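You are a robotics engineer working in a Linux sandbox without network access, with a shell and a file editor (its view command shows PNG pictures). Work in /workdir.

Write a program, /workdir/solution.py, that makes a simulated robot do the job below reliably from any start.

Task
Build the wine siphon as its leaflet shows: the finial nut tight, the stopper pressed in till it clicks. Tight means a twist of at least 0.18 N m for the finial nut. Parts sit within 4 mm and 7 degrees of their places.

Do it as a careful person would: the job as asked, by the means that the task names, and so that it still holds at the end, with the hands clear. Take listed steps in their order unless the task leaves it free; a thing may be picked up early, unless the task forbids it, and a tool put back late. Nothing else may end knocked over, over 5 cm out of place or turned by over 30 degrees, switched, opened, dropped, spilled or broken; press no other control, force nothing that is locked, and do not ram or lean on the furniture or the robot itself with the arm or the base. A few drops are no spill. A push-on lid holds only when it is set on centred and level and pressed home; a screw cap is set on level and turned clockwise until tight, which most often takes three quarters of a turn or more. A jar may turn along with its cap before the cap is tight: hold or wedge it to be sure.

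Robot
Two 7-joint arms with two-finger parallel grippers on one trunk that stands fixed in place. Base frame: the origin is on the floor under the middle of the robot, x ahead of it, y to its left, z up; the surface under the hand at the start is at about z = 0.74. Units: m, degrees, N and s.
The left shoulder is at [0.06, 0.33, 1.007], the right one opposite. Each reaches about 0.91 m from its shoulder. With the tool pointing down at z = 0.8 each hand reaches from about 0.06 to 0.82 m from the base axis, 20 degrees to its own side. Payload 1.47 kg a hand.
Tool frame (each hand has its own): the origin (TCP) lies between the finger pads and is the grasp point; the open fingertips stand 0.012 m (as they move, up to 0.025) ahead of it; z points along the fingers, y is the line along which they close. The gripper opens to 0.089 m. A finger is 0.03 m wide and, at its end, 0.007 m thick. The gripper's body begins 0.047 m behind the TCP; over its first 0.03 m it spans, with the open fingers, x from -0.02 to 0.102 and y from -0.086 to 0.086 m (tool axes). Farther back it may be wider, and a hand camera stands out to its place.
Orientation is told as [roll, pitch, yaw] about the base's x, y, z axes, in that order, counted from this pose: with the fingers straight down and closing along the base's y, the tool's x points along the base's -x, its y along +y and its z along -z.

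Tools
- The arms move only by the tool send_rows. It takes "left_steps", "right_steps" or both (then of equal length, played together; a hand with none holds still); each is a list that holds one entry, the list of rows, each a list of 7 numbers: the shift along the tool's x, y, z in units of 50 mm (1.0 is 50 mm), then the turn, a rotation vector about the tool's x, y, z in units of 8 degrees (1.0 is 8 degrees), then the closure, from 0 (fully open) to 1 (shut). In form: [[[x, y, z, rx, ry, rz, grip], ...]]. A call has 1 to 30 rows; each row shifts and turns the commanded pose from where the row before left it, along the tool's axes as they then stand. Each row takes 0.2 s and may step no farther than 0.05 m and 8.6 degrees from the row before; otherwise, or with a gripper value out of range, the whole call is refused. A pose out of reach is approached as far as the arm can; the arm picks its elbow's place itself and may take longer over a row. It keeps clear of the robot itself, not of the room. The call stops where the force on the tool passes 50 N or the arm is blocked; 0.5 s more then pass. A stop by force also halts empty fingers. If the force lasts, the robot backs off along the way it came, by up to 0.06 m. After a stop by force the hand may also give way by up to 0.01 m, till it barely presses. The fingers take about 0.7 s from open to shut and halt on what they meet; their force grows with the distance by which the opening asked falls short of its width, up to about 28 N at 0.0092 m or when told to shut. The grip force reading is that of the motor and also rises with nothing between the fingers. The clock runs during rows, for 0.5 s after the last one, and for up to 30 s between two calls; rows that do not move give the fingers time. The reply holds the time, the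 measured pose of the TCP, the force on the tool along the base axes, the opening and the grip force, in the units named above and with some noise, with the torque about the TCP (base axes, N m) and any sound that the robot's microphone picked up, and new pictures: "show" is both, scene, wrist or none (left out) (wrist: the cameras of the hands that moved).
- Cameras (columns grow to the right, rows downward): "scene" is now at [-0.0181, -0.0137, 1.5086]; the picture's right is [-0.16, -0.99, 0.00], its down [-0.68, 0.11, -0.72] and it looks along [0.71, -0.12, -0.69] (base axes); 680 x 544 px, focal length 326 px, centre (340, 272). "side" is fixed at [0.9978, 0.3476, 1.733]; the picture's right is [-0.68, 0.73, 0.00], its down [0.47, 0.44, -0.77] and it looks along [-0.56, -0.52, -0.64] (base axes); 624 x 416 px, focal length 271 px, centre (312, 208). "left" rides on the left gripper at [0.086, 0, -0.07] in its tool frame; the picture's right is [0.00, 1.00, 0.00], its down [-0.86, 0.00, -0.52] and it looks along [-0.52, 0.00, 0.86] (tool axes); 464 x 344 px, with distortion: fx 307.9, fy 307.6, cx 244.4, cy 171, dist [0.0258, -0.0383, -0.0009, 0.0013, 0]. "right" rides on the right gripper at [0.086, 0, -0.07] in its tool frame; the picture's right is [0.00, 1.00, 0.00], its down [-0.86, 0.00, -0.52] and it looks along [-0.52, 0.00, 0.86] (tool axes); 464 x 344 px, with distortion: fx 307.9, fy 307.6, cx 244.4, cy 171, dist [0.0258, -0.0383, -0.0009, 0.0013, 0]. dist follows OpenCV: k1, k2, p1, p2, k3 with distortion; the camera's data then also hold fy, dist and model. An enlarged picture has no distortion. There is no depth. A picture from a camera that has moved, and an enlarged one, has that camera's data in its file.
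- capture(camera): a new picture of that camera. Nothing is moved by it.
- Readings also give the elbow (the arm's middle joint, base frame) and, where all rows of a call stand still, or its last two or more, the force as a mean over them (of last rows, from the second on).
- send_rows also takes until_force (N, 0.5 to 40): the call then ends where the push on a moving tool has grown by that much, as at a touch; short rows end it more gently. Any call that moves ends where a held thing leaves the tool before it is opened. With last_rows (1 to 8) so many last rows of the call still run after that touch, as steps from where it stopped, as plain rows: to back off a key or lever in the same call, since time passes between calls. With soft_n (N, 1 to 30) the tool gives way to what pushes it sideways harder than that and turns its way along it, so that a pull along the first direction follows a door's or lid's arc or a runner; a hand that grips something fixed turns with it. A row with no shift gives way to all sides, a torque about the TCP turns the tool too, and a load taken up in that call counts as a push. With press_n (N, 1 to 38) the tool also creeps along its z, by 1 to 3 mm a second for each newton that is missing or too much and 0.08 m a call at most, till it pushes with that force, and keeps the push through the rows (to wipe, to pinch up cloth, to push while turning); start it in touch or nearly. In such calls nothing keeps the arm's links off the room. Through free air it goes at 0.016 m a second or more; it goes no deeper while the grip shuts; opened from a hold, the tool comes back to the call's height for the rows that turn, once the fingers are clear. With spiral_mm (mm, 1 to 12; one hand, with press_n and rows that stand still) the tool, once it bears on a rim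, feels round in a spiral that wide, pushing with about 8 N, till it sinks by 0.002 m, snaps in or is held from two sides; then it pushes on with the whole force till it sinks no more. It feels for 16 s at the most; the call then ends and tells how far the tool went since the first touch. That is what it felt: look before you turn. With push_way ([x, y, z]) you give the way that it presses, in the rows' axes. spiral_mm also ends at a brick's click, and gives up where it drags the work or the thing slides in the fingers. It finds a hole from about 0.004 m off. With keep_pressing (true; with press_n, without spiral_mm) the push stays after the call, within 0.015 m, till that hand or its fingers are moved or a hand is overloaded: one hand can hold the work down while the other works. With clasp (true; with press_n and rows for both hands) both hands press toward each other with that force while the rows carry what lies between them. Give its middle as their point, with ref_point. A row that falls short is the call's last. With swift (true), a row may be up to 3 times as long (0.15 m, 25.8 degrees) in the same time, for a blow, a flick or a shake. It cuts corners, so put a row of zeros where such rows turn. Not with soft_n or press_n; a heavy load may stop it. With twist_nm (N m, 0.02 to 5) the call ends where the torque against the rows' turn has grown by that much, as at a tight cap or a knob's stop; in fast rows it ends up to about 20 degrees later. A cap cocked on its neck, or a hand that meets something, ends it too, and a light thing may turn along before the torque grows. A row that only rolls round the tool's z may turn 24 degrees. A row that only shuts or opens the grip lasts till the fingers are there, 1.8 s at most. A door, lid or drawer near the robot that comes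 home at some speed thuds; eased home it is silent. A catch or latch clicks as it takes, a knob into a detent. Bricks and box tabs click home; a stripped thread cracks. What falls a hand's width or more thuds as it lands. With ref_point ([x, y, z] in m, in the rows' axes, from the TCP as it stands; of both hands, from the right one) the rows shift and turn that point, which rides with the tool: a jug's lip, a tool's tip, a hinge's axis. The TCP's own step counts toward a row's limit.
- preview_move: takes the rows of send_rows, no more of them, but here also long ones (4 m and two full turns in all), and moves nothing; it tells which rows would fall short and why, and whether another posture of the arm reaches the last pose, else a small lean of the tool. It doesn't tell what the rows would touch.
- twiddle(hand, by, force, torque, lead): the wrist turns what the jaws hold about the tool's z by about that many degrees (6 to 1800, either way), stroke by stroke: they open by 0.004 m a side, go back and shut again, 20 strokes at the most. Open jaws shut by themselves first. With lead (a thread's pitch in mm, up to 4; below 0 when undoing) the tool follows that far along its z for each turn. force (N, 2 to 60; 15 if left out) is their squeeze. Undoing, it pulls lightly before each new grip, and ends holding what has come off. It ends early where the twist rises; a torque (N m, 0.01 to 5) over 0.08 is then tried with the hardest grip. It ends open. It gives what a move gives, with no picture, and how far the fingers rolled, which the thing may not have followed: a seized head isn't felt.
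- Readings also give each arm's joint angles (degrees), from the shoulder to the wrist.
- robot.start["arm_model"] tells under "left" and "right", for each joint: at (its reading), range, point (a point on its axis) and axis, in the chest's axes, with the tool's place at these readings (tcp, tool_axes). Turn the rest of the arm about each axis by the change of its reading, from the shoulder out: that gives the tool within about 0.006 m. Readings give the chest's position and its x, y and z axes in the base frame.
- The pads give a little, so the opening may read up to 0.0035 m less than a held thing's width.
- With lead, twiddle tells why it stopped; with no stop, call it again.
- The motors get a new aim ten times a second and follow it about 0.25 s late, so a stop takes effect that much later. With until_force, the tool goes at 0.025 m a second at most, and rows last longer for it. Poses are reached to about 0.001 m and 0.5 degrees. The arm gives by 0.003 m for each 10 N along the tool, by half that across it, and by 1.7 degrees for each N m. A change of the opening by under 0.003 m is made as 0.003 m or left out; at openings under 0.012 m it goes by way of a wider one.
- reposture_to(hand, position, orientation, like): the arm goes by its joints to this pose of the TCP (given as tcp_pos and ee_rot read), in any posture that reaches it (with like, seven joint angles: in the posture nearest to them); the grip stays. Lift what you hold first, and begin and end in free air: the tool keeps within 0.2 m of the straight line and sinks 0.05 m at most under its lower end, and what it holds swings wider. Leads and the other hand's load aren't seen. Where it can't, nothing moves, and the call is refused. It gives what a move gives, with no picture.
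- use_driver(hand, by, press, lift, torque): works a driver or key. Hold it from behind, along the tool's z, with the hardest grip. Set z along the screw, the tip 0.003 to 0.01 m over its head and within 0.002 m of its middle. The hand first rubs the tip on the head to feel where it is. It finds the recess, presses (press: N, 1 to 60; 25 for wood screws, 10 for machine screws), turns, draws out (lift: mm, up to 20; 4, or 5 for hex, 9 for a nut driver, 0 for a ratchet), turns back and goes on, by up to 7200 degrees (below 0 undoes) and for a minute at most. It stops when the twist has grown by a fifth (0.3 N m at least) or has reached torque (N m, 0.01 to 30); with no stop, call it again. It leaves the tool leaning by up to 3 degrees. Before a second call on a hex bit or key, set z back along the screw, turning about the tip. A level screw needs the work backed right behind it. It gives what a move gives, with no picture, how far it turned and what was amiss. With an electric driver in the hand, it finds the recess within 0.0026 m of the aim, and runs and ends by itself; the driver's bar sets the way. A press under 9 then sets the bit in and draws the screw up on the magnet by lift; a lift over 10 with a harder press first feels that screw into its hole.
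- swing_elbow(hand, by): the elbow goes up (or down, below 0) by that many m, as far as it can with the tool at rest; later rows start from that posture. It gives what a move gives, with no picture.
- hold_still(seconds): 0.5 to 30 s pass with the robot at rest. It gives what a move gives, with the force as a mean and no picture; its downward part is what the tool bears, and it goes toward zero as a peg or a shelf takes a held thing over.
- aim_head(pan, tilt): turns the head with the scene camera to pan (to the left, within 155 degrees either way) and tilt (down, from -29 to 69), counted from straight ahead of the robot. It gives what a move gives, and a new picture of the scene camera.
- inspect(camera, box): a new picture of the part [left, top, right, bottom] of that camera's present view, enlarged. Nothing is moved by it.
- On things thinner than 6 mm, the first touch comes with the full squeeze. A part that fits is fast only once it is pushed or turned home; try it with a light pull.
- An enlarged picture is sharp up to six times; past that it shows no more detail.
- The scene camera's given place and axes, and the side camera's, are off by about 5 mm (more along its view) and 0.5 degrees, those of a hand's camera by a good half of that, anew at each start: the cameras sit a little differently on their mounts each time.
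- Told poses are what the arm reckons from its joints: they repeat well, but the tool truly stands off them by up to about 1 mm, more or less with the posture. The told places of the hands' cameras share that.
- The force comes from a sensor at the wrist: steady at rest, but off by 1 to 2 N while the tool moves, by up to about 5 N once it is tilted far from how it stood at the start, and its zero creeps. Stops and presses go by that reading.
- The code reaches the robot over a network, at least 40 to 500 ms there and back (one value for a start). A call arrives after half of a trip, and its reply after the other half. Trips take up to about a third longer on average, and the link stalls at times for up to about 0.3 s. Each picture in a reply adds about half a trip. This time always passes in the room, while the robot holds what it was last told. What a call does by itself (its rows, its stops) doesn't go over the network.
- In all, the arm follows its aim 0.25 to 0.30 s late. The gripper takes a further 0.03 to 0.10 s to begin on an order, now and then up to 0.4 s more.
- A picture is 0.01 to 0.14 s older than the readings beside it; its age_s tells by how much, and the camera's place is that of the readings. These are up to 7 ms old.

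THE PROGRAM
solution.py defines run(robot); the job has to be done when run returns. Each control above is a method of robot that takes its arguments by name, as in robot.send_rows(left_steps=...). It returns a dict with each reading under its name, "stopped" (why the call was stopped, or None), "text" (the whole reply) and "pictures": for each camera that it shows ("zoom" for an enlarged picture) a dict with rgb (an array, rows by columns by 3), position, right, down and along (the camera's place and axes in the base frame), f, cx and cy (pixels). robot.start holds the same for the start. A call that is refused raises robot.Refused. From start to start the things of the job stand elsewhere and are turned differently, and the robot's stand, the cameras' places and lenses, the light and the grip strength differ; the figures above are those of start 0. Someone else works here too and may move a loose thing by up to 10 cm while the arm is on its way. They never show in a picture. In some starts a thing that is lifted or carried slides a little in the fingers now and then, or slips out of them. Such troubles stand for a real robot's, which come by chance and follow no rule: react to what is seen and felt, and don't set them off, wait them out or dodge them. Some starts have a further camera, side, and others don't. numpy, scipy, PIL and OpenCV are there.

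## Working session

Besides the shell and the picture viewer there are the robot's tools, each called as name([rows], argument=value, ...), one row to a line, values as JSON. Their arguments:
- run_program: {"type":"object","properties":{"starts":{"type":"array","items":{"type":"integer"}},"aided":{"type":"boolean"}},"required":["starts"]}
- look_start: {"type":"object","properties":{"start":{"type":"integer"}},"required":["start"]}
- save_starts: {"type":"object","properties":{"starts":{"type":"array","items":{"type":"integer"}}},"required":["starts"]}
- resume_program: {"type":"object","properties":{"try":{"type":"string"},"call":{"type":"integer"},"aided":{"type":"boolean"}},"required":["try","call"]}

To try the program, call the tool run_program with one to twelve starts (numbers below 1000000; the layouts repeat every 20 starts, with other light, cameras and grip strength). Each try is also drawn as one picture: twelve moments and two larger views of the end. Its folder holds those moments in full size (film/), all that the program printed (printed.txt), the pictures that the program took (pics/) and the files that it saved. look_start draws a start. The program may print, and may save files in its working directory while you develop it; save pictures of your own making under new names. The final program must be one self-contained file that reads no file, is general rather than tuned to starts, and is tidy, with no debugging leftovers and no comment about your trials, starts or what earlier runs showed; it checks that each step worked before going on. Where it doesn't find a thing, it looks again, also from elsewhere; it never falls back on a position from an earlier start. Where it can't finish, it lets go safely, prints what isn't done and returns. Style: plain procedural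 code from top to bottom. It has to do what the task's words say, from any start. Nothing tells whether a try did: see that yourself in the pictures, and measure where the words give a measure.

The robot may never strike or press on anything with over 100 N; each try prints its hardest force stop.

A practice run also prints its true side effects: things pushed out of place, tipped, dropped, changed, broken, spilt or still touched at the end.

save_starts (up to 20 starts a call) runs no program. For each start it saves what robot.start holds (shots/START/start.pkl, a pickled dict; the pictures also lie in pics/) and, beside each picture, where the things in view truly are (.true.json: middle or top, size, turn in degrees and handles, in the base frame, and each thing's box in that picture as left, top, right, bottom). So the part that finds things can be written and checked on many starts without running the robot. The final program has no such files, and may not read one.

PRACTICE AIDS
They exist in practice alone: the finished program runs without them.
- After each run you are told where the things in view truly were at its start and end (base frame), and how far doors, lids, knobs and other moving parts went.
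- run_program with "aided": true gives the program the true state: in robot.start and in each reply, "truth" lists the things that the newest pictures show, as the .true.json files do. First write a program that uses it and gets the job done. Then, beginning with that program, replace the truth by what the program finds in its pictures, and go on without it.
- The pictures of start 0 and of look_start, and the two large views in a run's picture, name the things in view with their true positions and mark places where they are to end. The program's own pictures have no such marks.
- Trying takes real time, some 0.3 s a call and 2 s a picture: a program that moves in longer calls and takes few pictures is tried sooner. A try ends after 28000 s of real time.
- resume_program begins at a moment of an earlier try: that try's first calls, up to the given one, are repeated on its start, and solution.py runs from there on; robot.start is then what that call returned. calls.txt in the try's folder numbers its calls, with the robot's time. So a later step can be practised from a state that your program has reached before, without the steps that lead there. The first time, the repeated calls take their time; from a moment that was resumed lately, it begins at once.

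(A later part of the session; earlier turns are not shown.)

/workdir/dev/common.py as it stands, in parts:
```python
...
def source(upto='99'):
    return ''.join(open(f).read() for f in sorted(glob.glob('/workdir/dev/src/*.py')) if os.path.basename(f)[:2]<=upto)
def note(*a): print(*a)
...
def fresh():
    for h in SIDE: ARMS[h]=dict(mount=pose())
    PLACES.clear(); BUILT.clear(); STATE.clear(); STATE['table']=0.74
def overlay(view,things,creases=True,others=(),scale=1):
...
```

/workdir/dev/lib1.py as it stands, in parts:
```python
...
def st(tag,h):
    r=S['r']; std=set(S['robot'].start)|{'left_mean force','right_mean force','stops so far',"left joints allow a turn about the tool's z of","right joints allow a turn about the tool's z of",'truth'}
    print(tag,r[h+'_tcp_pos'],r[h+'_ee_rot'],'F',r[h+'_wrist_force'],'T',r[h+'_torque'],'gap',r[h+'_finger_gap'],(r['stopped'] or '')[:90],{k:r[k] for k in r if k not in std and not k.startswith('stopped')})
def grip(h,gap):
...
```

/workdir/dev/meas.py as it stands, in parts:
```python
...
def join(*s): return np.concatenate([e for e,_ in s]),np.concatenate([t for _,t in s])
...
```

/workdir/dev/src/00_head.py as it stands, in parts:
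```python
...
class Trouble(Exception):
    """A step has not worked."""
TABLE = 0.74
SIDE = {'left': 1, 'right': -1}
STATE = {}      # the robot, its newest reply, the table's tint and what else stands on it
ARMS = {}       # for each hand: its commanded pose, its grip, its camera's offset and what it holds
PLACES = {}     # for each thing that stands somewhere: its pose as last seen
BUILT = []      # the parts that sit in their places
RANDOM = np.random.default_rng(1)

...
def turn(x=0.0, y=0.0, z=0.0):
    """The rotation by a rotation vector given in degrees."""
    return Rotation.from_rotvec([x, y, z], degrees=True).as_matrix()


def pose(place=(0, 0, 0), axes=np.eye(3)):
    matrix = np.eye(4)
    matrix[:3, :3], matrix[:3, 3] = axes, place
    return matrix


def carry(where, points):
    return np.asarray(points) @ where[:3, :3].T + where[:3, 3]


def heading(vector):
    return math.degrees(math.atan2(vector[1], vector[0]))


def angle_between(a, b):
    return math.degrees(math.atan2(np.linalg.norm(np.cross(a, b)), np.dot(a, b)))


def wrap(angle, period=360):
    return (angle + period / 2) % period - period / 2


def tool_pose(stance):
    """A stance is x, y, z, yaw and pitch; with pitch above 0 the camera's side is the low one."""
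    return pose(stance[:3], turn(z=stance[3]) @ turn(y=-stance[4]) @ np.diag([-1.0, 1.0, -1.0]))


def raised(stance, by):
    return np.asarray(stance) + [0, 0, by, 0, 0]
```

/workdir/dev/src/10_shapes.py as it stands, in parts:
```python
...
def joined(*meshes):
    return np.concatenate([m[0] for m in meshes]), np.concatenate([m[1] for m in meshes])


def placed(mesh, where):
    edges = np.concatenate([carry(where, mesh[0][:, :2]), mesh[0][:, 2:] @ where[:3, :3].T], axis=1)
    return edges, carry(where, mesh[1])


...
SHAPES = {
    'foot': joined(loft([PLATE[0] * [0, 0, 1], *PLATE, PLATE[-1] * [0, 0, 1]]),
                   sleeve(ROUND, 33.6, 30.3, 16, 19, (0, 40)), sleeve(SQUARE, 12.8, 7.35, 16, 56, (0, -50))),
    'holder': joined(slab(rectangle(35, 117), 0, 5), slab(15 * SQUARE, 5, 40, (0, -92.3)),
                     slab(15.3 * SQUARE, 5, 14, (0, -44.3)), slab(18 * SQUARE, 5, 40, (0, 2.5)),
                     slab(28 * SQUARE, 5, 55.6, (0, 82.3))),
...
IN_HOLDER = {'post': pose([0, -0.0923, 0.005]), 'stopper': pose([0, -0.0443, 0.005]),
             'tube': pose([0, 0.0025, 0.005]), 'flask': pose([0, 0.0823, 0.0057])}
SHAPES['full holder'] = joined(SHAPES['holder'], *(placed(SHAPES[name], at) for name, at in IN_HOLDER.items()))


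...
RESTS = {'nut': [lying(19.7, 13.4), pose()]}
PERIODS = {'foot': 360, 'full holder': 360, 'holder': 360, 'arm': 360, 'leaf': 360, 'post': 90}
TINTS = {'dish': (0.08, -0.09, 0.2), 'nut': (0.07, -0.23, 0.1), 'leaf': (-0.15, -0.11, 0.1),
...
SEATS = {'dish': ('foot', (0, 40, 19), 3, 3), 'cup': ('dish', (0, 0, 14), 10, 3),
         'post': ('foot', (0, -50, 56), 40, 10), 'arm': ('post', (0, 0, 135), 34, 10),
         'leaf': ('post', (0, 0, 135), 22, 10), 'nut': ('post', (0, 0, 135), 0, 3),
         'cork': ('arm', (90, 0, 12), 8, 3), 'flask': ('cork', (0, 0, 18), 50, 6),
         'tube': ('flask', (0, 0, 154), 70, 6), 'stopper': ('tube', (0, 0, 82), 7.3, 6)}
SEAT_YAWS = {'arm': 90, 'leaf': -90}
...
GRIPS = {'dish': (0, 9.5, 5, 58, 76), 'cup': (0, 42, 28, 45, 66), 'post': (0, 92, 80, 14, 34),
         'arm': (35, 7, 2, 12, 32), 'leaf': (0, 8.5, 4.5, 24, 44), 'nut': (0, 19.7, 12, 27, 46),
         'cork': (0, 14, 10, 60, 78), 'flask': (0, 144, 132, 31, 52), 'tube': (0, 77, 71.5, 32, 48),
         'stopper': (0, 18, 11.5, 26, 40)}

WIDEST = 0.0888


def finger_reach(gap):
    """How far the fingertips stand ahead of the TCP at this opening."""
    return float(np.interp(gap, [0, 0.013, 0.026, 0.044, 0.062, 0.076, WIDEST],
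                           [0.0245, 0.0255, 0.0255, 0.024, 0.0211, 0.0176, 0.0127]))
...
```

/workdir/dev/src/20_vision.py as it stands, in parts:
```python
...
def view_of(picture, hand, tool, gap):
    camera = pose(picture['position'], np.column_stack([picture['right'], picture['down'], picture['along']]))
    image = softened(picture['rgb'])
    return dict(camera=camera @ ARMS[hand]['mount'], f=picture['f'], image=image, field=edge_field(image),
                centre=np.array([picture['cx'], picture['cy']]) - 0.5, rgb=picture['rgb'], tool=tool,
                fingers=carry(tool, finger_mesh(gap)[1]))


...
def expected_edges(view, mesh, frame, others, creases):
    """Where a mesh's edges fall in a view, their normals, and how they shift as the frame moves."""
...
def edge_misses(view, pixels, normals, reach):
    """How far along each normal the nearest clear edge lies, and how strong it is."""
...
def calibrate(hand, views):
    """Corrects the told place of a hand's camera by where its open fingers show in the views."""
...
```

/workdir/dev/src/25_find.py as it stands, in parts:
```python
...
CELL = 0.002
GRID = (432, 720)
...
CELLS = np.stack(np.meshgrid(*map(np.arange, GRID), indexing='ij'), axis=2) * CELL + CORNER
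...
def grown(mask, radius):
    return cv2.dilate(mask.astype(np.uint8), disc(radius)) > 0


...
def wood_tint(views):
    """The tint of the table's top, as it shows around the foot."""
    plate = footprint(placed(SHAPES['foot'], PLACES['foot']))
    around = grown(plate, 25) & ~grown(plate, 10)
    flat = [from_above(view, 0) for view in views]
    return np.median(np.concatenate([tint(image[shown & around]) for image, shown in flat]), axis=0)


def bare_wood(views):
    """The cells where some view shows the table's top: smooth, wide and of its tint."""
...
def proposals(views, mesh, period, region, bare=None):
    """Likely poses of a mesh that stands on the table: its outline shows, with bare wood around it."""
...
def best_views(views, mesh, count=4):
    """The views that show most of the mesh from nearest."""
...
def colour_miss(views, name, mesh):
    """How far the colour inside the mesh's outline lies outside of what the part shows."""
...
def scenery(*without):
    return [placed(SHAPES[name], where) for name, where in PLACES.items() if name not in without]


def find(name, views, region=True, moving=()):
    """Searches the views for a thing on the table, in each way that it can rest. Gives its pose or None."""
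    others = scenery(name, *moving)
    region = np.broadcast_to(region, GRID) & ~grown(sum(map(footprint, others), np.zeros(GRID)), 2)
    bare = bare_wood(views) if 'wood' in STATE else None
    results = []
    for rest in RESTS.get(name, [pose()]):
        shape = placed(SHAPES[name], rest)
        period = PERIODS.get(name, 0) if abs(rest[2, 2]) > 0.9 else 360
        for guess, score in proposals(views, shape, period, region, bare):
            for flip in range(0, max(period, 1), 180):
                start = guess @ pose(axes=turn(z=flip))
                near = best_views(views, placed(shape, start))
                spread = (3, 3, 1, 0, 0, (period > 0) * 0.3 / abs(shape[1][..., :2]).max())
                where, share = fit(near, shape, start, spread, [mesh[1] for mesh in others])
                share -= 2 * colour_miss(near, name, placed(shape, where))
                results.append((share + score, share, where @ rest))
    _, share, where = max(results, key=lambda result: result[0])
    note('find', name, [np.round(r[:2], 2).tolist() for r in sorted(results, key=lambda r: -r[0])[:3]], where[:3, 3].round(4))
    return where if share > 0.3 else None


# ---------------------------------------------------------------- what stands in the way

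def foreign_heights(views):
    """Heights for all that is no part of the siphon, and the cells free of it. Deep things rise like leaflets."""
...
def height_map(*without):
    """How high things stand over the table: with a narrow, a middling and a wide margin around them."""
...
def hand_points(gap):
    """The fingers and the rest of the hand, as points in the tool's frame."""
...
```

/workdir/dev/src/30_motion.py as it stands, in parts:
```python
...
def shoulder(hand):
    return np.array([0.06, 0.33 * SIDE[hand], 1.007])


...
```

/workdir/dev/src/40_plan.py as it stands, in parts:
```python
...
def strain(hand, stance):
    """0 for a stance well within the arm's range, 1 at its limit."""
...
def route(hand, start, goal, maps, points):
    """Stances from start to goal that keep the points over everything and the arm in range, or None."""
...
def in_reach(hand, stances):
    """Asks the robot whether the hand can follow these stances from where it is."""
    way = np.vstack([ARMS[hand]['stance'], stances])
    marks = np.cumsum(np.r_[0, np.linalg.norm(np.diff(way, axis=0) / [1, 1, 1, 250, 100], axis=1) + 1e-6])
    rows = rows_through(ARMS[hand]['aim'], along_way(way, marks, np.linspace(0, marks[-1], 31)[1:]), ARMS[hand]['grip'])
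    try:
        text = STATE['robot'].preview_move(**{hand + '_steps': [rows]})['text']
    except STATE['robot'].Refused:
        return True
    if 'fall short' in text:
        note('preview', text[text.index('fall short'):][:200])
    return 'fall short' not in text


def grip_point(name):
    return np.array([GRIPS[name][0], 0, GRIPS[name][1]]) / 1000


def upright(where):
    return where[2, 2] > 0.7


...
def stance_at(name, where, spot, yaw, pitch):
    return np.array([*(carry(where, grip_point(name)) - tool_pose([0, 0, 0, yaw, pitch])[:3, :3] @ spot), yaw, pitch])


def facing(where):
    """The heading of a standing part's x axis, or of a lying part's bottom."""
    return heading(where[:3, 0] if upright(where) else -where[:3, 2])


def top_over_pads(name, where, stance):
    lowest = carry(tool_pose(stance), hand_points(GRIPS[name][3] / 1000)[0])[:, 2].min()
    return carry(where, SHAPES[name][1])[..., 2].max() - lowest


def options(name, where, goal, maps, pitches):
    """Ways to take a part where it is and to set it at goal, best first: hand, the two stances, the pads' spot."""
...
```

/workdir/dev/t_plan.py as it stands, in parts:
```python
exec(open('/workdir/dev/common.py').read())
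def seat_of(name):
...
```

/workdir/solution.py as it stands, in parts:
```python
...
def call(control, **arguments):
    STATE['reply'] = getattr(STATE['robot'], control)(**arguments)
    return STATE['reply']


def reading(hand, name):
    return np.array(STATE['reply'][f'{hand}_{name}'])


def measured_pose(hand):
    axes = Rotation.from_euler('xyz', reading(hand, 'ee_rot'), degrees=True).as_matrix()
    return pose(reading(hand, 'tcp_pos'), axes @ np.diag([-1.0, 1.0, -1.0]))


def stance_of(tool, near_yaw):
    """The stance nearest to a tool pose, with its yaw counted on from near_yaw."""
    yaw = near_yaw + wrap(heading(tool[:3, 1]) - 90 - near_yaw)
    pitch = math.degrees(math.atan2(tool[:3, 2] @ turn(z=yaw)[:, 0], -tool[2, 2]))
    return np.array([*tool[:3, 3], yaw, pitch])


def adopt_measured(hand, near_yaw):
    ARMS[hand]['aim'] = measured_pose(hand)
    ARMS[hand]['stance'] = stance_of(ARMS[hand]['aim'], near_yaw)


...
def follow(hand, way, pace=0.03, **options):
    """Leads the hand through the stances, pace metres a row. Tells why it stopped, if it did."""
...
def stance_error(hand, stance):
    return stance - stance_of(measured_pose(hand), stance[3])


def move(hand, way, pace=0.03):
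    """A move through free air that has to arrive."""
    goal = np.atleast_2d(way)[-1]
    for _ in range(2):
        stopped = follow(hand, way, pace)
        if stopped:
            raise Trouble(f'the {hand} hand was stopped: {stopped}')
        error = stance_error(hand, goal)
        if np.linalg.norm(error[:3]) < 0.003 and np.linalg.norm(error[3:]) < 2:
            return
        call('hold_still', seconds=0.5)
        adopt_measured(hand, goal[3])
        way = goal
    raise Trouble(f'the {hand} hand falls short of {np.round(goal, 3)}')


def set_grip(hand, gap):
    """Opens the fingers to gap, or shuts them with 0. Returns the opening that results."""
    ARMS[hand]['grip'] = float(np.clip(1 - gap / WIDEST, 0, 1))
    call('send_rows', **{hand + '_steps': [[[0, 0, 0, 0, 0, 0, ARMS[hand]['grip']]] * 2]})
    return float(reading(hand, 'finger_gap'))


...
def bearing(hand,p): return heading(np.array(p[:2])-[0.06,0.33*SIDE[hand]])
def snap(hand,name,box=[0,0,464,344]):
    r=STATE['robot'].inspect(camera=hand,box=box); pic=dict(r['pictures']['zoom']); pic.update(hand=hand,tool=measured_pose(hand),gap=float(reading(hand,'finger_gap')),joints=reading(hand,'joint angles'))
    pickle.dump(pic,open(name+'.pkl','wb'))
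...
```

View /tmp/a.png

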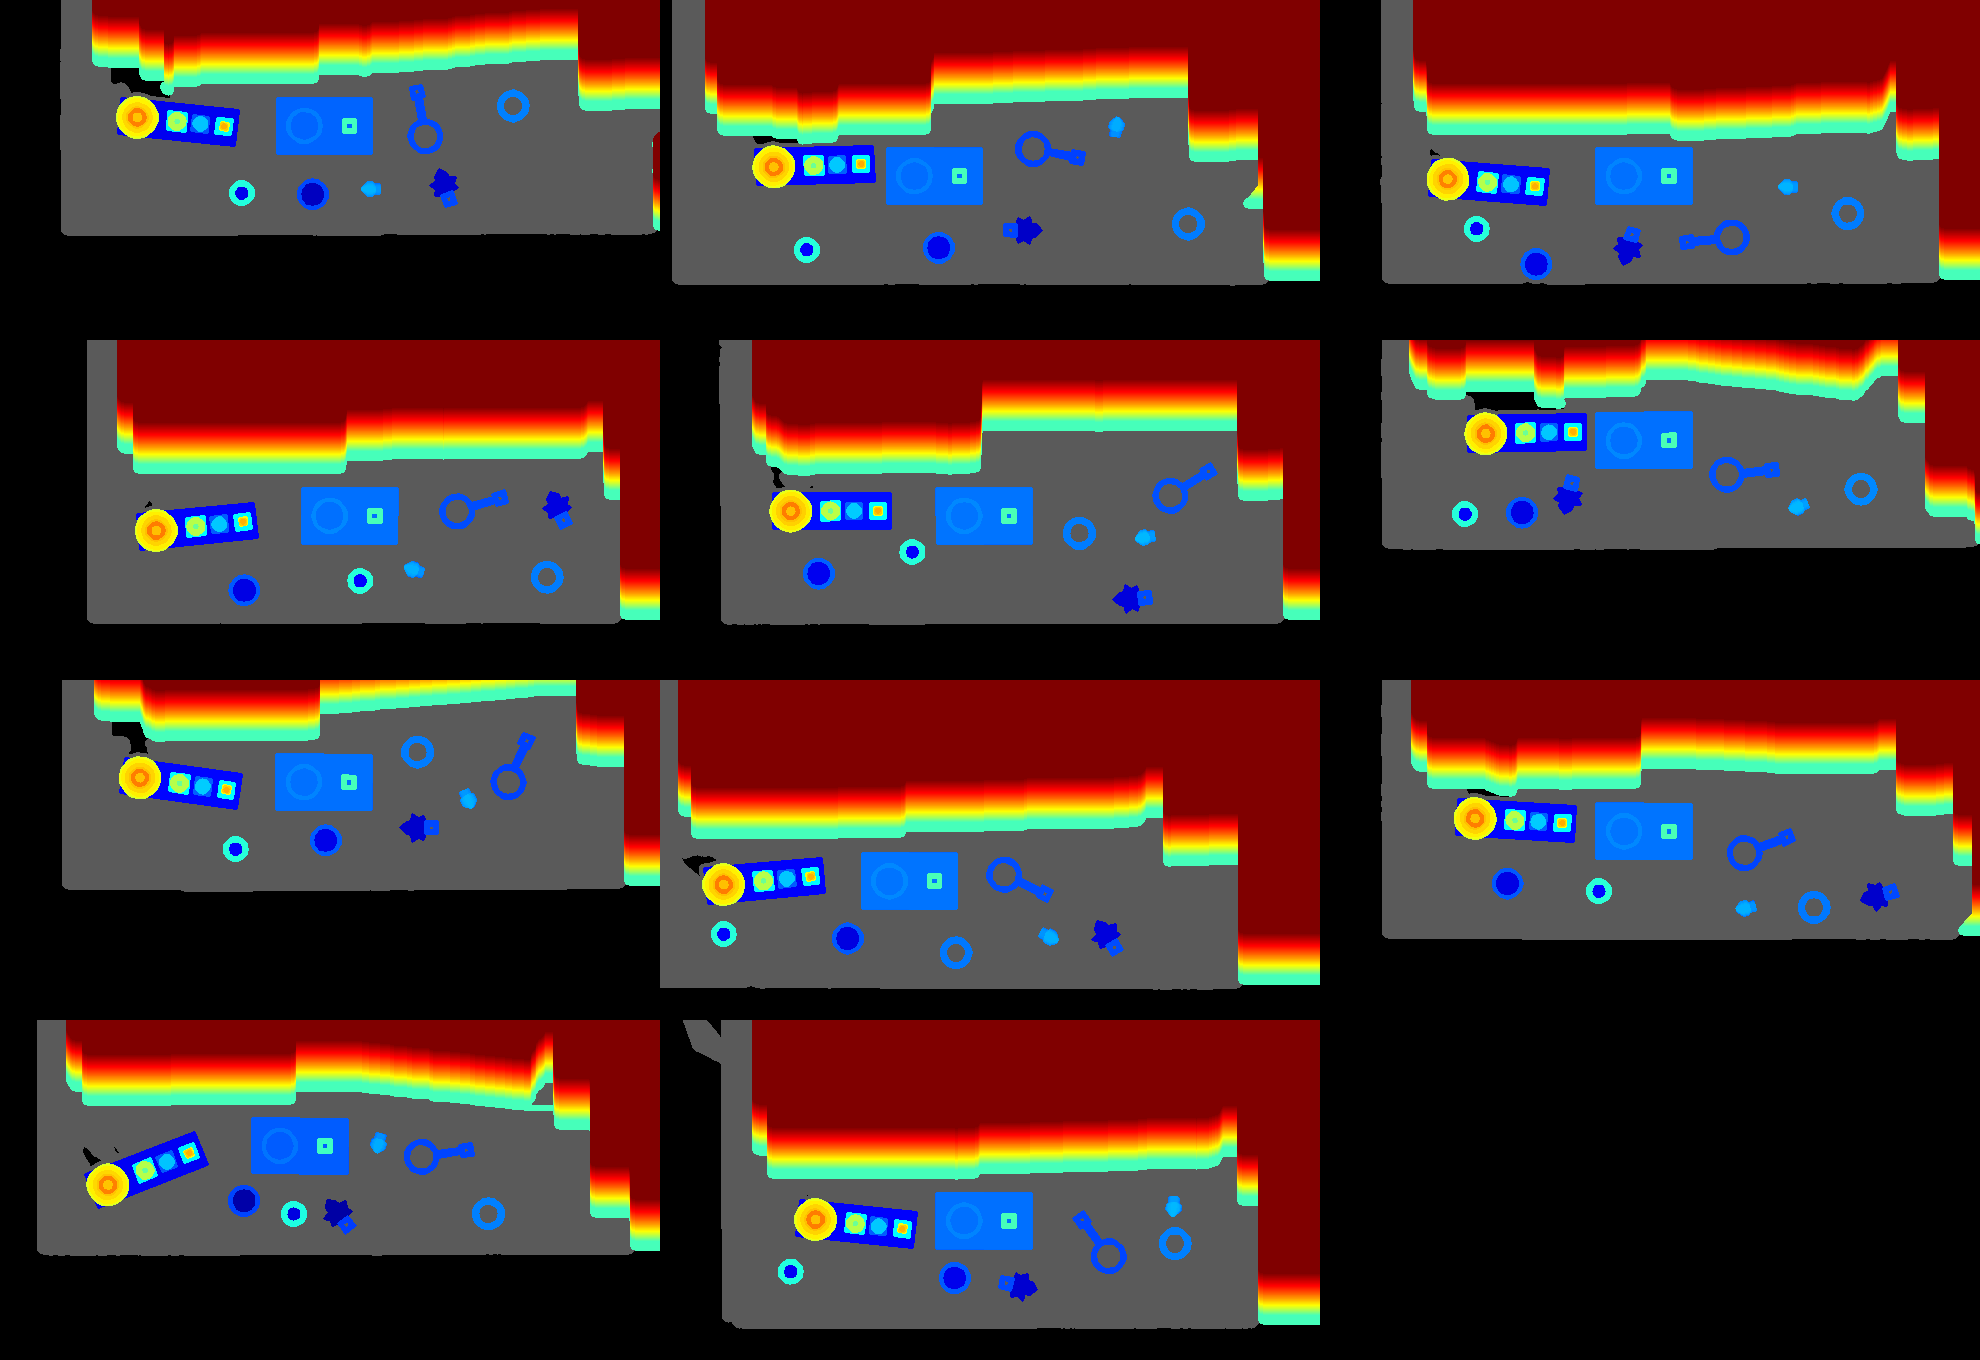

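```bash
cd /workdir/dev; python3 - <<'E'
s=open('src/10_shapes.py').read()
s=s.replace("'nut': (0, 19.7, 12, 27, 46)","'nut': (0, 19.7, 2.5, 27, 46)")
s=s.replace("SHAPES['full holder'] = joined(SHAPES['holder'], *(placed(SHAPES[name], at) for name, at in IN_HOLDER.items()))\n","")
s=s.replace("'full holder': 360, ","")
open('src/10_shapes.py','w').write(s)
s=open('src/00_head.py').read()
s=s.replace("BUILT = []      # the parts that sit in their places\n","RIDERS = {'foot': [], 'holder': []}     # the parts that are built, and those that wait in the holder\n")
open('src/00_head.py','w').write(s)
s=open('src/25_find.py').read()
a=s.index("def find("); b=s.index("# ---------------------------------------------------------------- what stands")
s=s[:a]+'''def with_riders(name):
    """The shape of a thing together with the parts that it carries."""
    return joined(SHAPES[name], *(placed(SHAPES[part], np.linalg.inv(PLACES[name]) @ PLACES[part])
                                  for part in RIDERS.get(name, ())))


def record(name, where):
    for part in RIDERS.get(name, ()):
        PLACES[part] = where @ np.linalg.inv(PLACES[name]) @ PLACES[part]
    PLACES[name] = where


def find(name, views, region=True, least=0.3):
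    """Searches the views for a thing on the table, in each way that it can rest, and records its place."""
    others = scenery(name, *RIDERS.get(name, ()))
    region = np.broadcast_to(region, GRID) & ~grown(sum(map(footprint, others), np.zeros(GRID)), 2)
    bare = bare_wood(views) if 'wood' in STATE else None
    results = []
    for rest in RESTS.get(name, [pose()]):
        shape = placed(with_riders(name), rest)
        period = PERIODS.get(name, 0) if abs(rest[2, 2]) > 0.9 else 360
        for guess, score in proposals(views, shape, period, region, bare):
            for flip in range(0, max(period, 1), 180):
                start = guess @ pose(axes=turn(z=flip))
                near = best_views(views, placed(shape, start))
                spread = (3, 3, 0, 0, 0, (period > 0) * 0.3 / abs(shape[1][..., :2]).max())
                where, share = fit(near, shape, start, spread, [mesh[1] for mesh in others])
                share -= 2 * colour_miss(near, name, placed(shape, where))
                results.append((share + score, share, where @ rest))
    _, share, where = max(results, key=lambda result: result[0])
    note('find', name, [np.round(r[:2], 2).tolist() for r in sorted(results, key=lambda r: -r[0])[:3]], where[:3, 3].round(4))
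    if share > least:
        record(name, where)
    return share > least


'''+s[b:]
open('src/25_find.py','w').write(s)
s=open('common.py').read()
s=s.replace("BUILT.clear();","RIDERS['foot'].clear(); RIDERS['holder'].clear();")
open('common.py','w').write(s)
E
cat > src/50_steps.py <<'E'
# ---------------------------------------------------------------- looking around

def look(hand):
    rows, columns = STATE['robot'].start['pictures'][hand]['rgb'].shape[:2]
    picture = STATE['robot'].inspect(camera=hand, box=[0, 0, columns, rows])['pictures']['zoom']
    tool = measured_pose(hand)
    if ARMS[hand]['holds']:
        PLACES[ARMS[hand]['holds']] = tool @ ARMS[hand]['held']
    return view_of(picture, hand, tool, float(reading(hand, 'finger_gap')))


def lookout(hand, x, y, z):
    side = SIDE[hand]
    return np.array([x, y, z, side * max(0, side * bearing(hand, [x, y, z]) + 25), 0])


def travel(hand, goal):
    """Takes the hand, with what it holds, over everything to a stance."""
    arm = ARMS[hand]
    points = [*hand_points(float(reading(hand, 'finger_gap'))), *hand_points(WIDEST * (1 - arm['grip']))]
    if arm['holds']:
        points.append(carry(arm['held'], SHAPES[arm['holds']][0][:, 0]))
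    way = route(hand, arm['stance'], goal, height_map(arm['holds']), np.vstack(points))
    if way is None:
        raise Trouble(f'the {hand} hand finds no way to {np.round(goal, 3)}')
    if arm['holds'] and way[0, 2] > arm['stance'][2] + 0.005:
        move(hand, way[0], pace=0.01)
    move(hand, way, pace=0.02 if arm['holds'] else 0.03)


def park(hand):
    """Takes the hand to its own side, high over the table, with the arm in its usual posture."""
    goal = lookout(hand, 0.33, 0.42 * SIDE[hand], TABLE + 0.32)
    if abs(ARMS[hand]['stance'] - goal).max() < 0.01:
        return
    if 'foreign' in STATE:
        travel(hand, goal)
    else:
        move(hand, raised(ARMS[hand]['stance'], max(0.001, goal[2] - ARMS[hand]['stance'][2])))
        move(hand, [*goal[:3], goal[3] + 360 * round((ARMS[hand]['stance'][3] - goal[3]) / 360), 0])
    if abs(reading(hand, 'joint angles') - POSTURE).max() > 35:
        note('reposture', hand, reading(hand, 'joint angles'))
        call('reposture_to', hand=hand, position=goal[:3].tolist(), orientation=[0, 0, goal[3]], like=POSTURE)
        adopt_measured(hand)
        move(hand, goal)


def overview(spots):
    """Pictures of the table from these spots of either hand."""
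    views = {hand: [] for hand in SIDE}
    for hand, side in SIDE.items():
        ARMS[hand]['grip'] = 0.0
        park(hand)
    for hand, side in SIDE.items():
        for x, y, height in spots:
            goal = lookout(hand, x, y * side, TABLE + height)
            move(hand, [raised(ARMS[hand]['stance'], max(0, goal[2] - ARMS[hand]['stance'][2])), goal])
            views[hand].append(look(hand))
        park(hand)
        calibrate(hand, views[hand])
    return views['left'] + views['right']


def survey():
    """Finds the foot, the holder and the loose parts, and what else is in the way."""
    views = overview(LOOKOUTS[0])
    spare = list(LOOKOUTS[1:])
    for name in ('foot', 'holder', 'cork', 'arm', 'cup', 'leaf', 'dish', 'nut'):
        if name == 'holder':
            PLACES.update(IN_HOLDER, holder=pose())
            RIDERS['holder'] += IN_HOLDER
        while not find(name, views):
            if not spare:
                raise Trouble(f'the {name} is not to be seen')
            views += overview(spare.pop(0))
        if name == 'foot':
            STATE['wood'] = wood_tint(views)
    STATE['foreign'], STATE['free'] = foreign_heights(views)


def search(name, hand, views=()):
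    """Finds a thing anew: in the views at hand, then from over its last place, then all over the table."""
    last = PLACES[name][:3, 3]
    near = np.linalg.norm(CELLS - last[:2], axis=2) < 0.14
    if views and find(name, views, near, 0.5):
        return
    views = []
    for back in (0.0, 0.08):
        reach = last[:2] - shoulder(hand)[:2]
        spot = last[:2] - reach / np.linalg.norm(reach) * max(back, np.linalg.norm(reach) - 0.58 + back)
        goal = lookout(hand, *spot, TABLE + 0.28)
        if ARMS[hand]['holds']:
            goal[2:] = goal[2] + 0.06, *ARMS[hand]['stance'][3:]
        else:
            ARMS[hand]['grip'] = 0.0
        travel(hand, goal)
        views.append(look(hand))
        if find(name, views, near, 0.45):
            return
    if not ARMS[hand]['holds']:
        for spots in LOOKOUTS:
            views += overview(spots)
            if find(name, views, STATE['free']):
                return
    raise Trouble(f'the {name} is not to be seen')


def refit(name, views, spread, about=(0, 0, 0), axes=np.eye(3)):
    """Measures a thing near its recorded place, turning it about a point of its own. Gives its pose and the share."""
    others = [mesh[1] for mesh in scenery(name, *RIDERS.get(name, ()))]
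    where, share = fit(views, with_riders(name), PLACES[name], spread, others, pose(carry(PLACES[name], about), axes))
    note('refit', name, round(share, 2), ((carry(where, about) - carry(PLACES[name], about)) * 1000).round(1), Rotation.from_matrix(where[:3, :3] @ PLACES[name][:3, :3].T).as_rotvec(degrees=True).round(1))
    return where, share


def still_there(name, hand, view):
    """Updates the place of a thing on the table from a view. If it is gone from there, it is searched for."""
    keyed = PERIODS.get(name, 0) or not upright(PLACES[name])
    radius = abs(SHAPES[name][1]).max()
    where, share = refit(name, [view], (3, 3, 0, 0, 0, bool(keyed) * 0.25 / radius), grip_point(name) if name in GRIPS else (0, 0, 0))
    if share < SEEN:
        search(name, hand, [view])
        return False
    record(name, where)
    return True


# ---------------------------------------------------------------- taking a part and setting it down

def settle(hand, stance, pace=0.01):
    """Brings the hand exactly to a stance nearby. Gives the offset that its aim needs for that."""
    offset = np.zeros(5)
    for _ in range(4):
        move(hand, stance + offset, pace)
        error = stance_error(hand, stance)
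        if np.linalg.norm(error[:2]) < 0.0005:
            break
        offset += error * [1, 1, 0, 0, 0]
    return offset


def choose(name, goal, pitches):
    """The best way to move a part to goal that the arm can follow, with that hand made ready."""
    maps = height_map(name)
    for hand, grasp, release, spot in options(name, PLACES[name], goal, maps, pitches)[:40]:
        held = np.linalg.inv(tool_pose(grasp)) @ PLACES[name]
        points = np.vstack(hand_points(GRIPS[name][4] / 1000))
        there = route(hand, ARMS[hand]['stance'], grasp, maps, points)
        onward = route(hand, grasp, raised(release, SEATS[name][2] / 1000 + 0.015), maps,
                       np.vstack([points, carry(held, SHAPES[name][0][:, 0])]))
        if there is not None and onward is not None:
            park('left' if hand == 'right' else 'right')
            if in_reach(hand, np.vstack([there, onward, release])):
                note('plan', name, hand, grasp.round(3), release.round(3), (spot * 1000).round(1))
                return hand, grasp, release, spot
    return None


def holding(hand, name):
    return abs(reading(hand, 'finger_gap') - GRIPS[name][3] / 1000) < 0.004


def take(name, hand, grasp, spot):
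    """Looks at a part from above and from close by, and grips it. Tells whether it was still where planned."""
    arm = ARMS[hand]
    planned = PLACES[name]
    in_holder = name in RIDERS['holder']
    hover = top_over_pads(name, planned, grasp) + 0.012
    arm['grip'] = 1 - GRIPS[name][4] / 1000 / WIDEST
    stance, views = grasp, []
    for rise in (0.06, 0):
        while rise > 0.02 and strain(hand, raised(stance, hover + rise)) > 1:
            rise -= 0.01
        if views:
            move(hand, raised(stance, hover + rise), pace=0.02)
        else:
            travel(hand, raised(stance, hover + rise))
        views.append(look(hand))
        if in_holder or planned[2, 3] > TABLE + 0.015:
            if not still_there('holder' if in_holder else 'foot', hand, views[-1]):
                return False
            where, share = refit(name, views, (1, 1, 0.4, 1, 1, 2 * (name in PERIODS)), grip_point(name))
            PLACES[name] = where if share > SEEN else PLACES[name]
        elif not still_there(name, hand, views[-1]):
            return False
        turned = wrap(facing(PLACES[name]) - facing(planned))
        stance = stance_at(name, PLACES[name], spot, grasp[3] + turned, grasp[4])
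        if np.linalg.norm(stance[:2] - grasp[:2]) > 0.012 or abs(turned) > 15:
            return False
    offset = settle(hand, raised(stance, hover))
    for limit in (4, 5):
        if not follow(hand, stance + offset, pace=0.004, until_force=limit):
            break
    short = -stance_error(hand, stance)[2]
    if short > 0.002:
        raise Trouble(f'the fingers touched something on their way to the {name}')
    if ARMS[hand]['stance'][2] > stance[2] + 0.0001:
        move(hand, raised(ARMS[hand]['stance'], 0.001))
    gap = set_grip(hand, 0)
    note('gripped', name, gap, (stance_error(hand, stance) * [1000, 1000, 1000, 1, 1]).round(1), reading(hand, 'wrist_force'))
    if not holding(hand, name):
        raise Trouble(f'the fingers closed to {gap * 1000:.0f} mm on the {name}')
    held = np.linalg.inv(measured_pose(hand)) @ PLACES[name]
    held[1, 3] -= carry(held, grip_point(name))[1]
    arm.update(holds=name, held=held)
    for riders in RIDERS.values():
        riders[:] = [part for part in riders if part != name]
    return True


def measure_held(hand, view):
    """Updates how the part sits in the fingers, where it may have slid."""
    arm = ARMS[hand]
    name = arm['holds']
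    if not holding(hand, name):
        raise Trouble(f'the {name} has left the fingers')
    fits = [refit(name, [view], spread, grip_point(name), view['tool'][:3, :3])
            for spread in ((0.6, 0.3, 0.5, 0.7, 1.5, 0.7), (4, 0.5, 4, 1.5, 8, 1.5))]
    PLACES[name], share = fits[fits[1][1] > fits[0][1] + 0.06]
    if share < 0.25:
        raise Trouble(f'the {name} does not show in the fingers')
    arm['held'] = np.linalg.inv(view['tool']) @ PLACES[name]


def aligned(hand, near, goal):
    """The stance near a planned one that puts what the hand holds at goal."""
    name, held = ARMS[hand]['holds'], ARMS[hand]['held']
    up = held[:3, :3] @ goal[2, :3]
    stance = np.array([0, 0, 0, near[3], math.degrees(math.atan2(-up[0], -up[2]))])
    if name in PERIODS:
        stance[3] += wrap(facing(goal) - facing(tool_pose(stance) @ held), PERIODS[name])
    stance[:3] = goal[:3, 3] - (tool_pose(stance) @ held)[:3, 3]
    return stance


def seat_of(name):
    parent, mouth, depth, _ = SEATS[name]
    return pose(carry(PLACES[parent], np.array(mouth) / 1000) - [0, 0, depth / 1000],
                turn(z=facing(PLACES['foot']) + SEAT_YAWS.get(name, 0)))


def lower(hand, stance, depth, push):
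    """Lowers what the hand holds by feel, giving way sideways. Tells how far it stays above the stance."""
    calm, aim = reading(hand, 'wrist_force'), raised(stance, -0.0015)
    for limit in (3, 3.5, (3.5 + push) / 2, max(push, 3.5)):
        stopped = follow(hand, [[*aim[:2], *ARMS[hand]['stance'][2:]], aim], pace=0.002, until_force=limit)
        short, force = -stance_error(hand, stance)[2], reading(hand, 'wrist_force') - calm
        note('lower', limit, bool(stopped), round(short * 1000, 1), force.round(1))
        if stopped and 'as much as was asked' not in stopped:
            raise Trouble(f'the {hand} hand was stopped: {stopped}')
        if not stopped or short < 0.0015 or (short > depth - 0.001 and limit > 3):
            break
        aim[:2] += np.clip(force[:2] * 0.0004, -0.001, 0.001)
    return short


def insert(hand, name, release):
    """Carries the held part over its seat, lines both up in the picture and lowers it in."""
    parent, mouth, depth, push = SEATS[name]
    depth /= 1000
    for attempt in range(5):
        views = []
        for rise in (0.05, 0.01):
            stance = aligned(hand, release, seat_of(name))
            while rise > 0.02 and strain(hand, raised(stance, depth + rise)) > 1:
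                rise -= 0.01
            if views or np.linalg.norm(stance[:2] - ARMS[hand]['stance'][:2]) < 0.01:
                move(hand, raised(stance, depth + rise), pace=0.01)
            else:
                travel(hand, raised(stance, depth + rise))
            views.append(look(hand))
            measure_held(hand, views[-1])
            if not still_there('foot', hand, views[-1]):
                break
            if parent != 'foot':
                where, share = refit(parent, views, (1, 1, 0.5, 0.7, 0.7, 1 * (parent in PERIODS)), np.array(mouth) / 1000)
                PLACES[parent] = where if share > 0.3 else PLACES[parent]
        else:
            stance = aligned(hand, release, seat_of(name))
            stance[:2] += RANDOM.normal(size=2) * 0.0003 * attempt
            stance += settle(hand, raised(stance, depth + 0.004))
            note('insert', name)
            short = lower(hand, stance, depth, push)
            if short < max(0.0022, 0.12 * depth):
                return
            move(hand, raised(ARMS[hand]['stance'], depth + 0.01 - short), pace=0.005)
    raise Trouble(f'the {name} does not go into its place')


def let_go(hand, rise=0.03):
    """Opens the fingers a little and lifts them straight up, clear of what they held."""
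    arm = ARMS[hand]
    name, arm['holds'] = arm['holds'], None
    PLACES[name] = measured_pose(hand) @ arm['held']
    set_grip(hand, GRIPS[name][4] / 1000)
    move(hand, raised(arm['stance'], top_over_pads(name, PLACES[name], arm['stance']) + rise), pace=0.01)


def put_on_table(hand, release, goal):
    name = ARMS[hand]['holds']
    travel(hand, raised(release, 0.02))
    measure_held(hand, look(hand))
    stance = aligned(hand, release, goal)
    move(hand, raised(stance, 0.008), pace=0.01)
    lower(hand, stance, 0, 3)
    let_go(hand)
    PLACES[name] = goal
    still_there(name, hand, look(hand))


def free_spots(name):
    """Bare spots on the table, the nearest to the part and to the robot first."""
    clear = STATE['free'] & (height_map(name)[0] <= 0)
    clear = cv2.distanceTransform(clear.astype(np.uint8), cv2.DIST_L2, 5)[::15, ::15] * CELL > 0.04
    spots = CELLS[::15, ::15][clear]
    return spots[np.argsort(np.linalg.norm(spots - PLACES[name][:2, 3], axis=1) + 1.5 * spots[:, 0])]


def stand_up(name):
    """Stands a lying part on a bare spot. Where it lies awkwardly, it is first laid down at a better heading."""
    leans = (35, -55, 45, -45)
    spots = free_spots(name)[:60:4]
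    for spot in spots:
        goal = pose([*spot, TABLE])
        plan = choose(name, goal, leans)
        if plan:
            break
    else:
        maps = height_map(name)
        for spot, yaw in itertools.product(spots, range(0, 360, 30)):
            goal = pose([*spot, TABLE], turn(z=yaw)) @ RESTS[name][0]
            ways = options(name, goal, pose([*spot, TABLE]), maps, leans)
            plan = ways and max(strain(ways[0][0], stance) for stance in ways[0][1:3]) < 0.6 and choose(name, goal, (0, 15, -15))
            if plan:
                break
        else:
            raise Trouble(f'there is no way to stand the {name} up')
    hand, grasp, release, spot = plan
    if take(name, hand, grasp, spot):
        put_on_table(hand, release, goal)


def screw(hand):
    """Turns the nut that the hand holds on the stud until it is tight."""
    start, rolled = ARMS[hand]['stance'].copy(), 0
    for _ in range(8):
        reply = call('twiddle', hand=hand, by=540, lead=1.0, torque=0.26)
        rolled += reply['fingers rolled']
        ARMS[hand]['grip'] = 1 - float(reading(hand, 'finger_gap')) / WIDEST
        adopt_measured(hand)
        note('twiddle', rolled, reply['stopped'], ((ARMS[hand]['stance'] - start) * [1000, 1000, 1000, 1, 1]).round(1))
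        if 'torque asked for' in (reply['stopped'] or ''):
            ARMS[hand]['held'] = np.linalg.inv(measured_pose(hand)) @ pose([0, 0, -0.009]) @ seat_of('nut')
            return True
        move(hand, raised(start, -min(rolled / 360, 9) / 1000), pace=0.002)
    return False


def press(hand):
    """Pushes straight down, a millimetre at a time, until the stopper clicks."""
    calm, start = reading(hand, 'wrist_force'), stance_of(measured_pose(hand), ARMS[hand]['stance'][3])
    clicked = False
    for _ in range(25):
        stopped = follow(hand, raised(ARMS[hand]['stance'], -0.001) + stance_error(hand, start) * [0.7, 0.7, 0, 0, 0], pace=0.001)
        force = reading(hand, 'wrist_force') - calm
        clicked = bool(STATE['reply'].get('heard'))
        note('press', force.round(1), (stance_error(hand, start) * [1000, 1000, 1000, 1, 1]).round(1), STATE['reply'].get('heard'))
        if clicked or stopped or force[2] > 33 or stance_error(hand, start)[2] > 0.005:
            break
    move(hand, stance_of(measured_pose(hand), start[3]), pace=0.002)
    return clicked


def sits(name, hand):
    """Looks whether a part that was let go sits in its place."""
    view = look(hand)
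    seat = seat_of(name)
    if name == 'nut':
        seat[2, 3] -= 0.009
    tilt = 8 if name == 'leaf' else 2
    where, share = refit(name, [view], (1, 1, 1, tilt, tilt, 2 * (name in PERIODS)))
    if share < 0.3:
        search(name, hand)
        return False
    PLACES[name] = where
    off = where[:3, 3] - seat[:3, 3]
    lean = angle_between(where[:3, 2], [0, 0, 1])
    note('sits', name, (off * 1000).round(1), round(lean, 1), round(wrap(facing(where) - facing(seat), PERIODS.get(name, 1)), 1))
    return np.linalg.norm(off[:2]) < 0.0035 and abs(off[2]) < 0.004 and lean < (20 if name == 'leaf' else 6.5)


def add_part(name):
    """One try at a step of the leaflet. Tells whether the part is in its place afterwards."""
    if not upright(PLACES[name]):
        stand_up(name)
        return False
    plan = choose(name, seat_of(name), (0,) if name == 'nut' else (0, 12, -12, 22, -22, 32, -32))
    if not plan:
        raise Trouble(f'no hand can take the {name} to its place')
    hand, grasp, release, spot = plan
    if not take(name, hand, grasp, spot):
        return False
    insert(hand, name, release)
    fast = screw(hand) if name == 'nut' else press(hand) if name == 'stopper' else True
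    let_go(hand)
    return sits(name, hand) and fast


def run(robot):
    STATE.update(robot=robot, reply=robot.start)
    for hand in SIDE:
        ARMS[hand] = dict(grip=0.0, mount=pose(), holds=None)
        adopt_measured(hand)
    survey()
    for name in SEATS:
        for _ in range(6):
            if add_part(name):
                RIDERS['foot'].append(name)
                break
        else:
            raise Trouble(f'the {name} is not in its place')
    for hand in SIDE:
        park(hand)
E
python3 - <<'E'
s=open('/workdir/dev/src/10_shapes.py').read()
s=s.replace("WIDEST = 0.0888\n","""WIDEST = 0.0888
POSTURE = [25, -45, -25, 134, -16, 86, -130]
LOOKOUTS = [[(0.33, 0.33, 0.28), (0.33, 0.1, 0.28), (0.5, 0.1, 0.32), (0.5, 0.33, 0.32)],
            [(0.42, 0.48, 0.32), (0.42, 0.21, 0.32), (0.58, 0.21, 0.34), (0.56, 0.46, 0.34)]]
SEEN = 0.35     # the share of a thing's edges that has to show for it to count as seen
""")
open('/workdir/dev/src/10_shapes.py','w').write(s)
E
cat > hooks.py <<'E'


# ================================================================ development hooks
import time as _time, traceback as _tb, pickle as _pk
np.set_printoptions(suppress=True, linewidth=250)
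_LOG = open('log.txt', 'w'); _N = dict(look=0, t0=_time.time())
_NAMES={'copper drip dish':'dish','stoneware tasting cup':'cup','square iron post':'post','ring arm':'arm','iron vine leaf':'leaf','cork ring':'cork','siphon flask':'flask','ice tube':'tube','finial nut':'nut','tube stopper':'stopper','parts holder':'holder','siphon foot':'foot'}
_TRUTH = {}
def _mid(name, where):
    v = SHAPES[name][1].reshape(-1, 3); return carry(where, (v.min(0) + v.max(0)) / 2)
def note(*a):
    _LOG.write(f"{STATE['reply']['time']:6.1f} L{_N['look']} " + ' '.join(map(str, a)) + '\n'); _LOG.flush()
def _take_truth(r):
    for t in r.get('truth') or []:
        if t['name'] in _NAMES: _TRUTH[_NAMES[t['name']]] = t
class _Robot:
    def __init__(self, robot): self._r = robot; self.start = robot.start; self.Refused = robot.Refused
    def __getattr__(self, k):
        def f(**kw):
            r = getattr(self._r, k)(**kw); _take_truth(r)
            if r.get('stopped') and 'as much as was asked' not in r['stopped']: note('STOP', k, r['stopped'])
            if r.get('heard'): note('HEARD', r['heard'])
            for key in r:
                if 'out of reach' in key: note('REACH', key)
            return r
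        return f
_look, _refit, _run = look, refit, run
def look(hand):
    v = _look(hand); _N['look'] += 1; v['n'] = _N['look']; v['draw'] = cv2.resize(v['rgb'], None, fx=1.5, fy=1.5, interpolation=cv2.INTER_CUBIC)
    cv2.putText(v['draw'], f"L{v['n']} {hand[0]}", (4, 22), 0, 0.7, (255, 255, 0), 2); cv2.imwrite(f"v{v['n']:03d}.jpg", v['draw'][..., ::-1])
    _pk.dump(dict(view={k: v[k] for k in ('camera', 'f', 'centre', 'rgb', 'tool', 'fingers')}, places=dict(PLACES), riders={k: list(x) for k, x in RIDERS.items()}, truth=dict(_TRUTH), hand=hand, holds=ARMS[hand]['holds'], gap=float(reading(hand, 'finger_gap'))), open(f"v{v['n']:03d}.pkl", 'wb'))
    return v
def refit(name, views, *a, **k):
    where, share = _refit(name, views, *a, **k); v = views[-1]
    if name in _TRUTH and STATE['robot'].start.get('truth'): note('      true err', name, ((_mid(name, where) - _TRUTH[name]['centre']) * 1000).round(1), 'tilt', round(angle_between(where[:3, 2], [0, 0, 1]), 1), _TRUTH[name]['tilt'])
    try:
        px, n, _ = expected_edges(v, placed(SHAPES[name], where), pose(where[:3, 3]), [m[1] for m in scenery(name)], True)
        m, s = edge_misses(v, px, n, 2)
        for p, mm, ss in zip(px, m, s):
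            x, y = np.round((p + 0.5) * 1.5 - 0.5).astype(int); cv2.circle(v['draw'], (int(x), int(y)), 1, (0, 255, 0) if abs(mm) < 1 and ss > 3 else (255, 0, 255), -1)
        cv2.imwrite(f"v{v['n']:03d}.jpg", v['draw'][..., ::-1])
    except Exception: pass
    return where, share
def run(robot):
    try: _run(_Robot(robot))
    except Exception: note(_tb.format_exc()); print('CRASH', _tb.format_exc()[-300:])
    note('END real', round(_time.time() - _N['t0']))
E
cat > build.py <<'E'
import glob,sys,re
src=''.join(open(f).read() for f in sorted(glob.glob('/workdir/dev/src/*.py')))
if 'final' in sys.argv:
    src=re.sub(r"^ *if [^\n]*:\n *note\([^\n]*\n(?! {8,}\S)",'',src,flags=re.M) if False else src
    src=re.sub(r"^ *(if [^\n]*: )?note\([^\n]*\n",'',src,flags=re.M)
else: src+=open('/workdir/dev/hooks.py').read()
compile(src,'s','exec'); open('/workdir/solution.py','w').write(src); print(len(src.splitlines()),'lines')
E
python3 - <<'E'
s=open('/workdir/dev/src/40_plan.py').read()
s=s.replace("""    if 'fall short' in text:
        note('preview', text[text.index('fall short'):][:200])
""","""    if 'fall short' in text: note('preview', text[text.index('fall short'):][:200])
""")
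open('/workdir/dev/src/40_plan.py','w').write(s)
E
python3 build.py
```

```text
1299 lines
```

run_program(starts=[2], aided=true)

```text
start 2: the program ran to its end; ended at 253 s after 124 calls; force stops 0; side effects: ws post is still touched; picture: runs/014_start2/film.png
truly, at the start (base frame, m): copper drip dish middle [0.354, 0.126, 0.747], turned 99.0 degrees; stoneware tasting cup middle [0.424, 0.245, 0.764], turned 48.0 degrees; square iron post middle [0.51, 0.129, 0.813], turned -95.0 degrees; ring arm middle [0.403, -0.231, 0.746], turned 96.0 degrees; iron vine leaf middle [0.389, -0.059, 0.746], turned 163.0 degrees; cork ring middle [0.454, -0.498, 0.749], turned 151.0 degrees; siphon flask middle [0.524, 0.303, 0.823], turned 85.0 degrees; ice tube middle [0.517, 0.223, 0.786], turned 85.0 degrees; finial nut middle [0.508, -0.378, 0.753], turned -90.0 degrees; tube stopper middle [0.514, 0.176, 0.757], turned 85.0 degrees; parts holder middle [0.517, 0.221, 0.768], turned -95.0 degrees; siphon foot middle [0.53, -0.09, 0.768], turned -90.0 degrees; tap leaflet middle [0.711, 0.13, 0.873], turned 90.0 degrees; siphon leaflet middle [0.707, -0.348, 0.873], turned -88.0 degrees
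truly, at the end (base frame, m): copper drip dish middle [0.529, -0.049, 0.763], turned 99.0 degrees; stoneware tasting cup middle [0.529, -0.05, 0.784], turned 48.0 degrees; square iron post middle [0.527, -0.135, 0.879], turned -90.0 degrees; ring arm middle [0.403, -0.231, 0.746], turned 96.0 degrees; iron vine leaf middle [0.389, -0.059, 0.746], turned 163.0 degrees; cork ring middle [0.454, -0.498, 0.749], turned 151.0 degrees; siphon flask middle [0.524, 0.303, 0.823], turned 85.0 degrees; ice tube middle [0.517, 0.223, 0.786], turned 85.0 degrees; finial nut middle [0.508, -0.378, 0.753], turned -90.0 degrees; tube stopper middle [0.514, 0.176, 0.757], turned 85.0 degrees; siphon foot middle [0.53, -0.09, 0.768], turned -90.0 degrees; siphon leaflet middle [0.707, -0.348, 0.873], turned -88.0 degrees; tap leaflet middle [0.711, 0.13, 0.873], turned 90.0 degrees; parts holder middle [0.517, 0.221, 0.768], turned -95.0 degrees; tap bonnet middle [0.93, -0.18, 0.772], turned 90.0 degrees
CRASH rt(name):
       ~~~~~~~~^^^^^^
  File "solution.py", line 1232, in add_part
    insert(hand, name, release)
    ~~~~~~^^^^^^^^^^^^^^^^^^^^^
  File "solution.py", line 1116, in insert
    raise Trouble(f'the {name} does not go into its place')
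<run_path>.Trouble: the post does not go into its place
```

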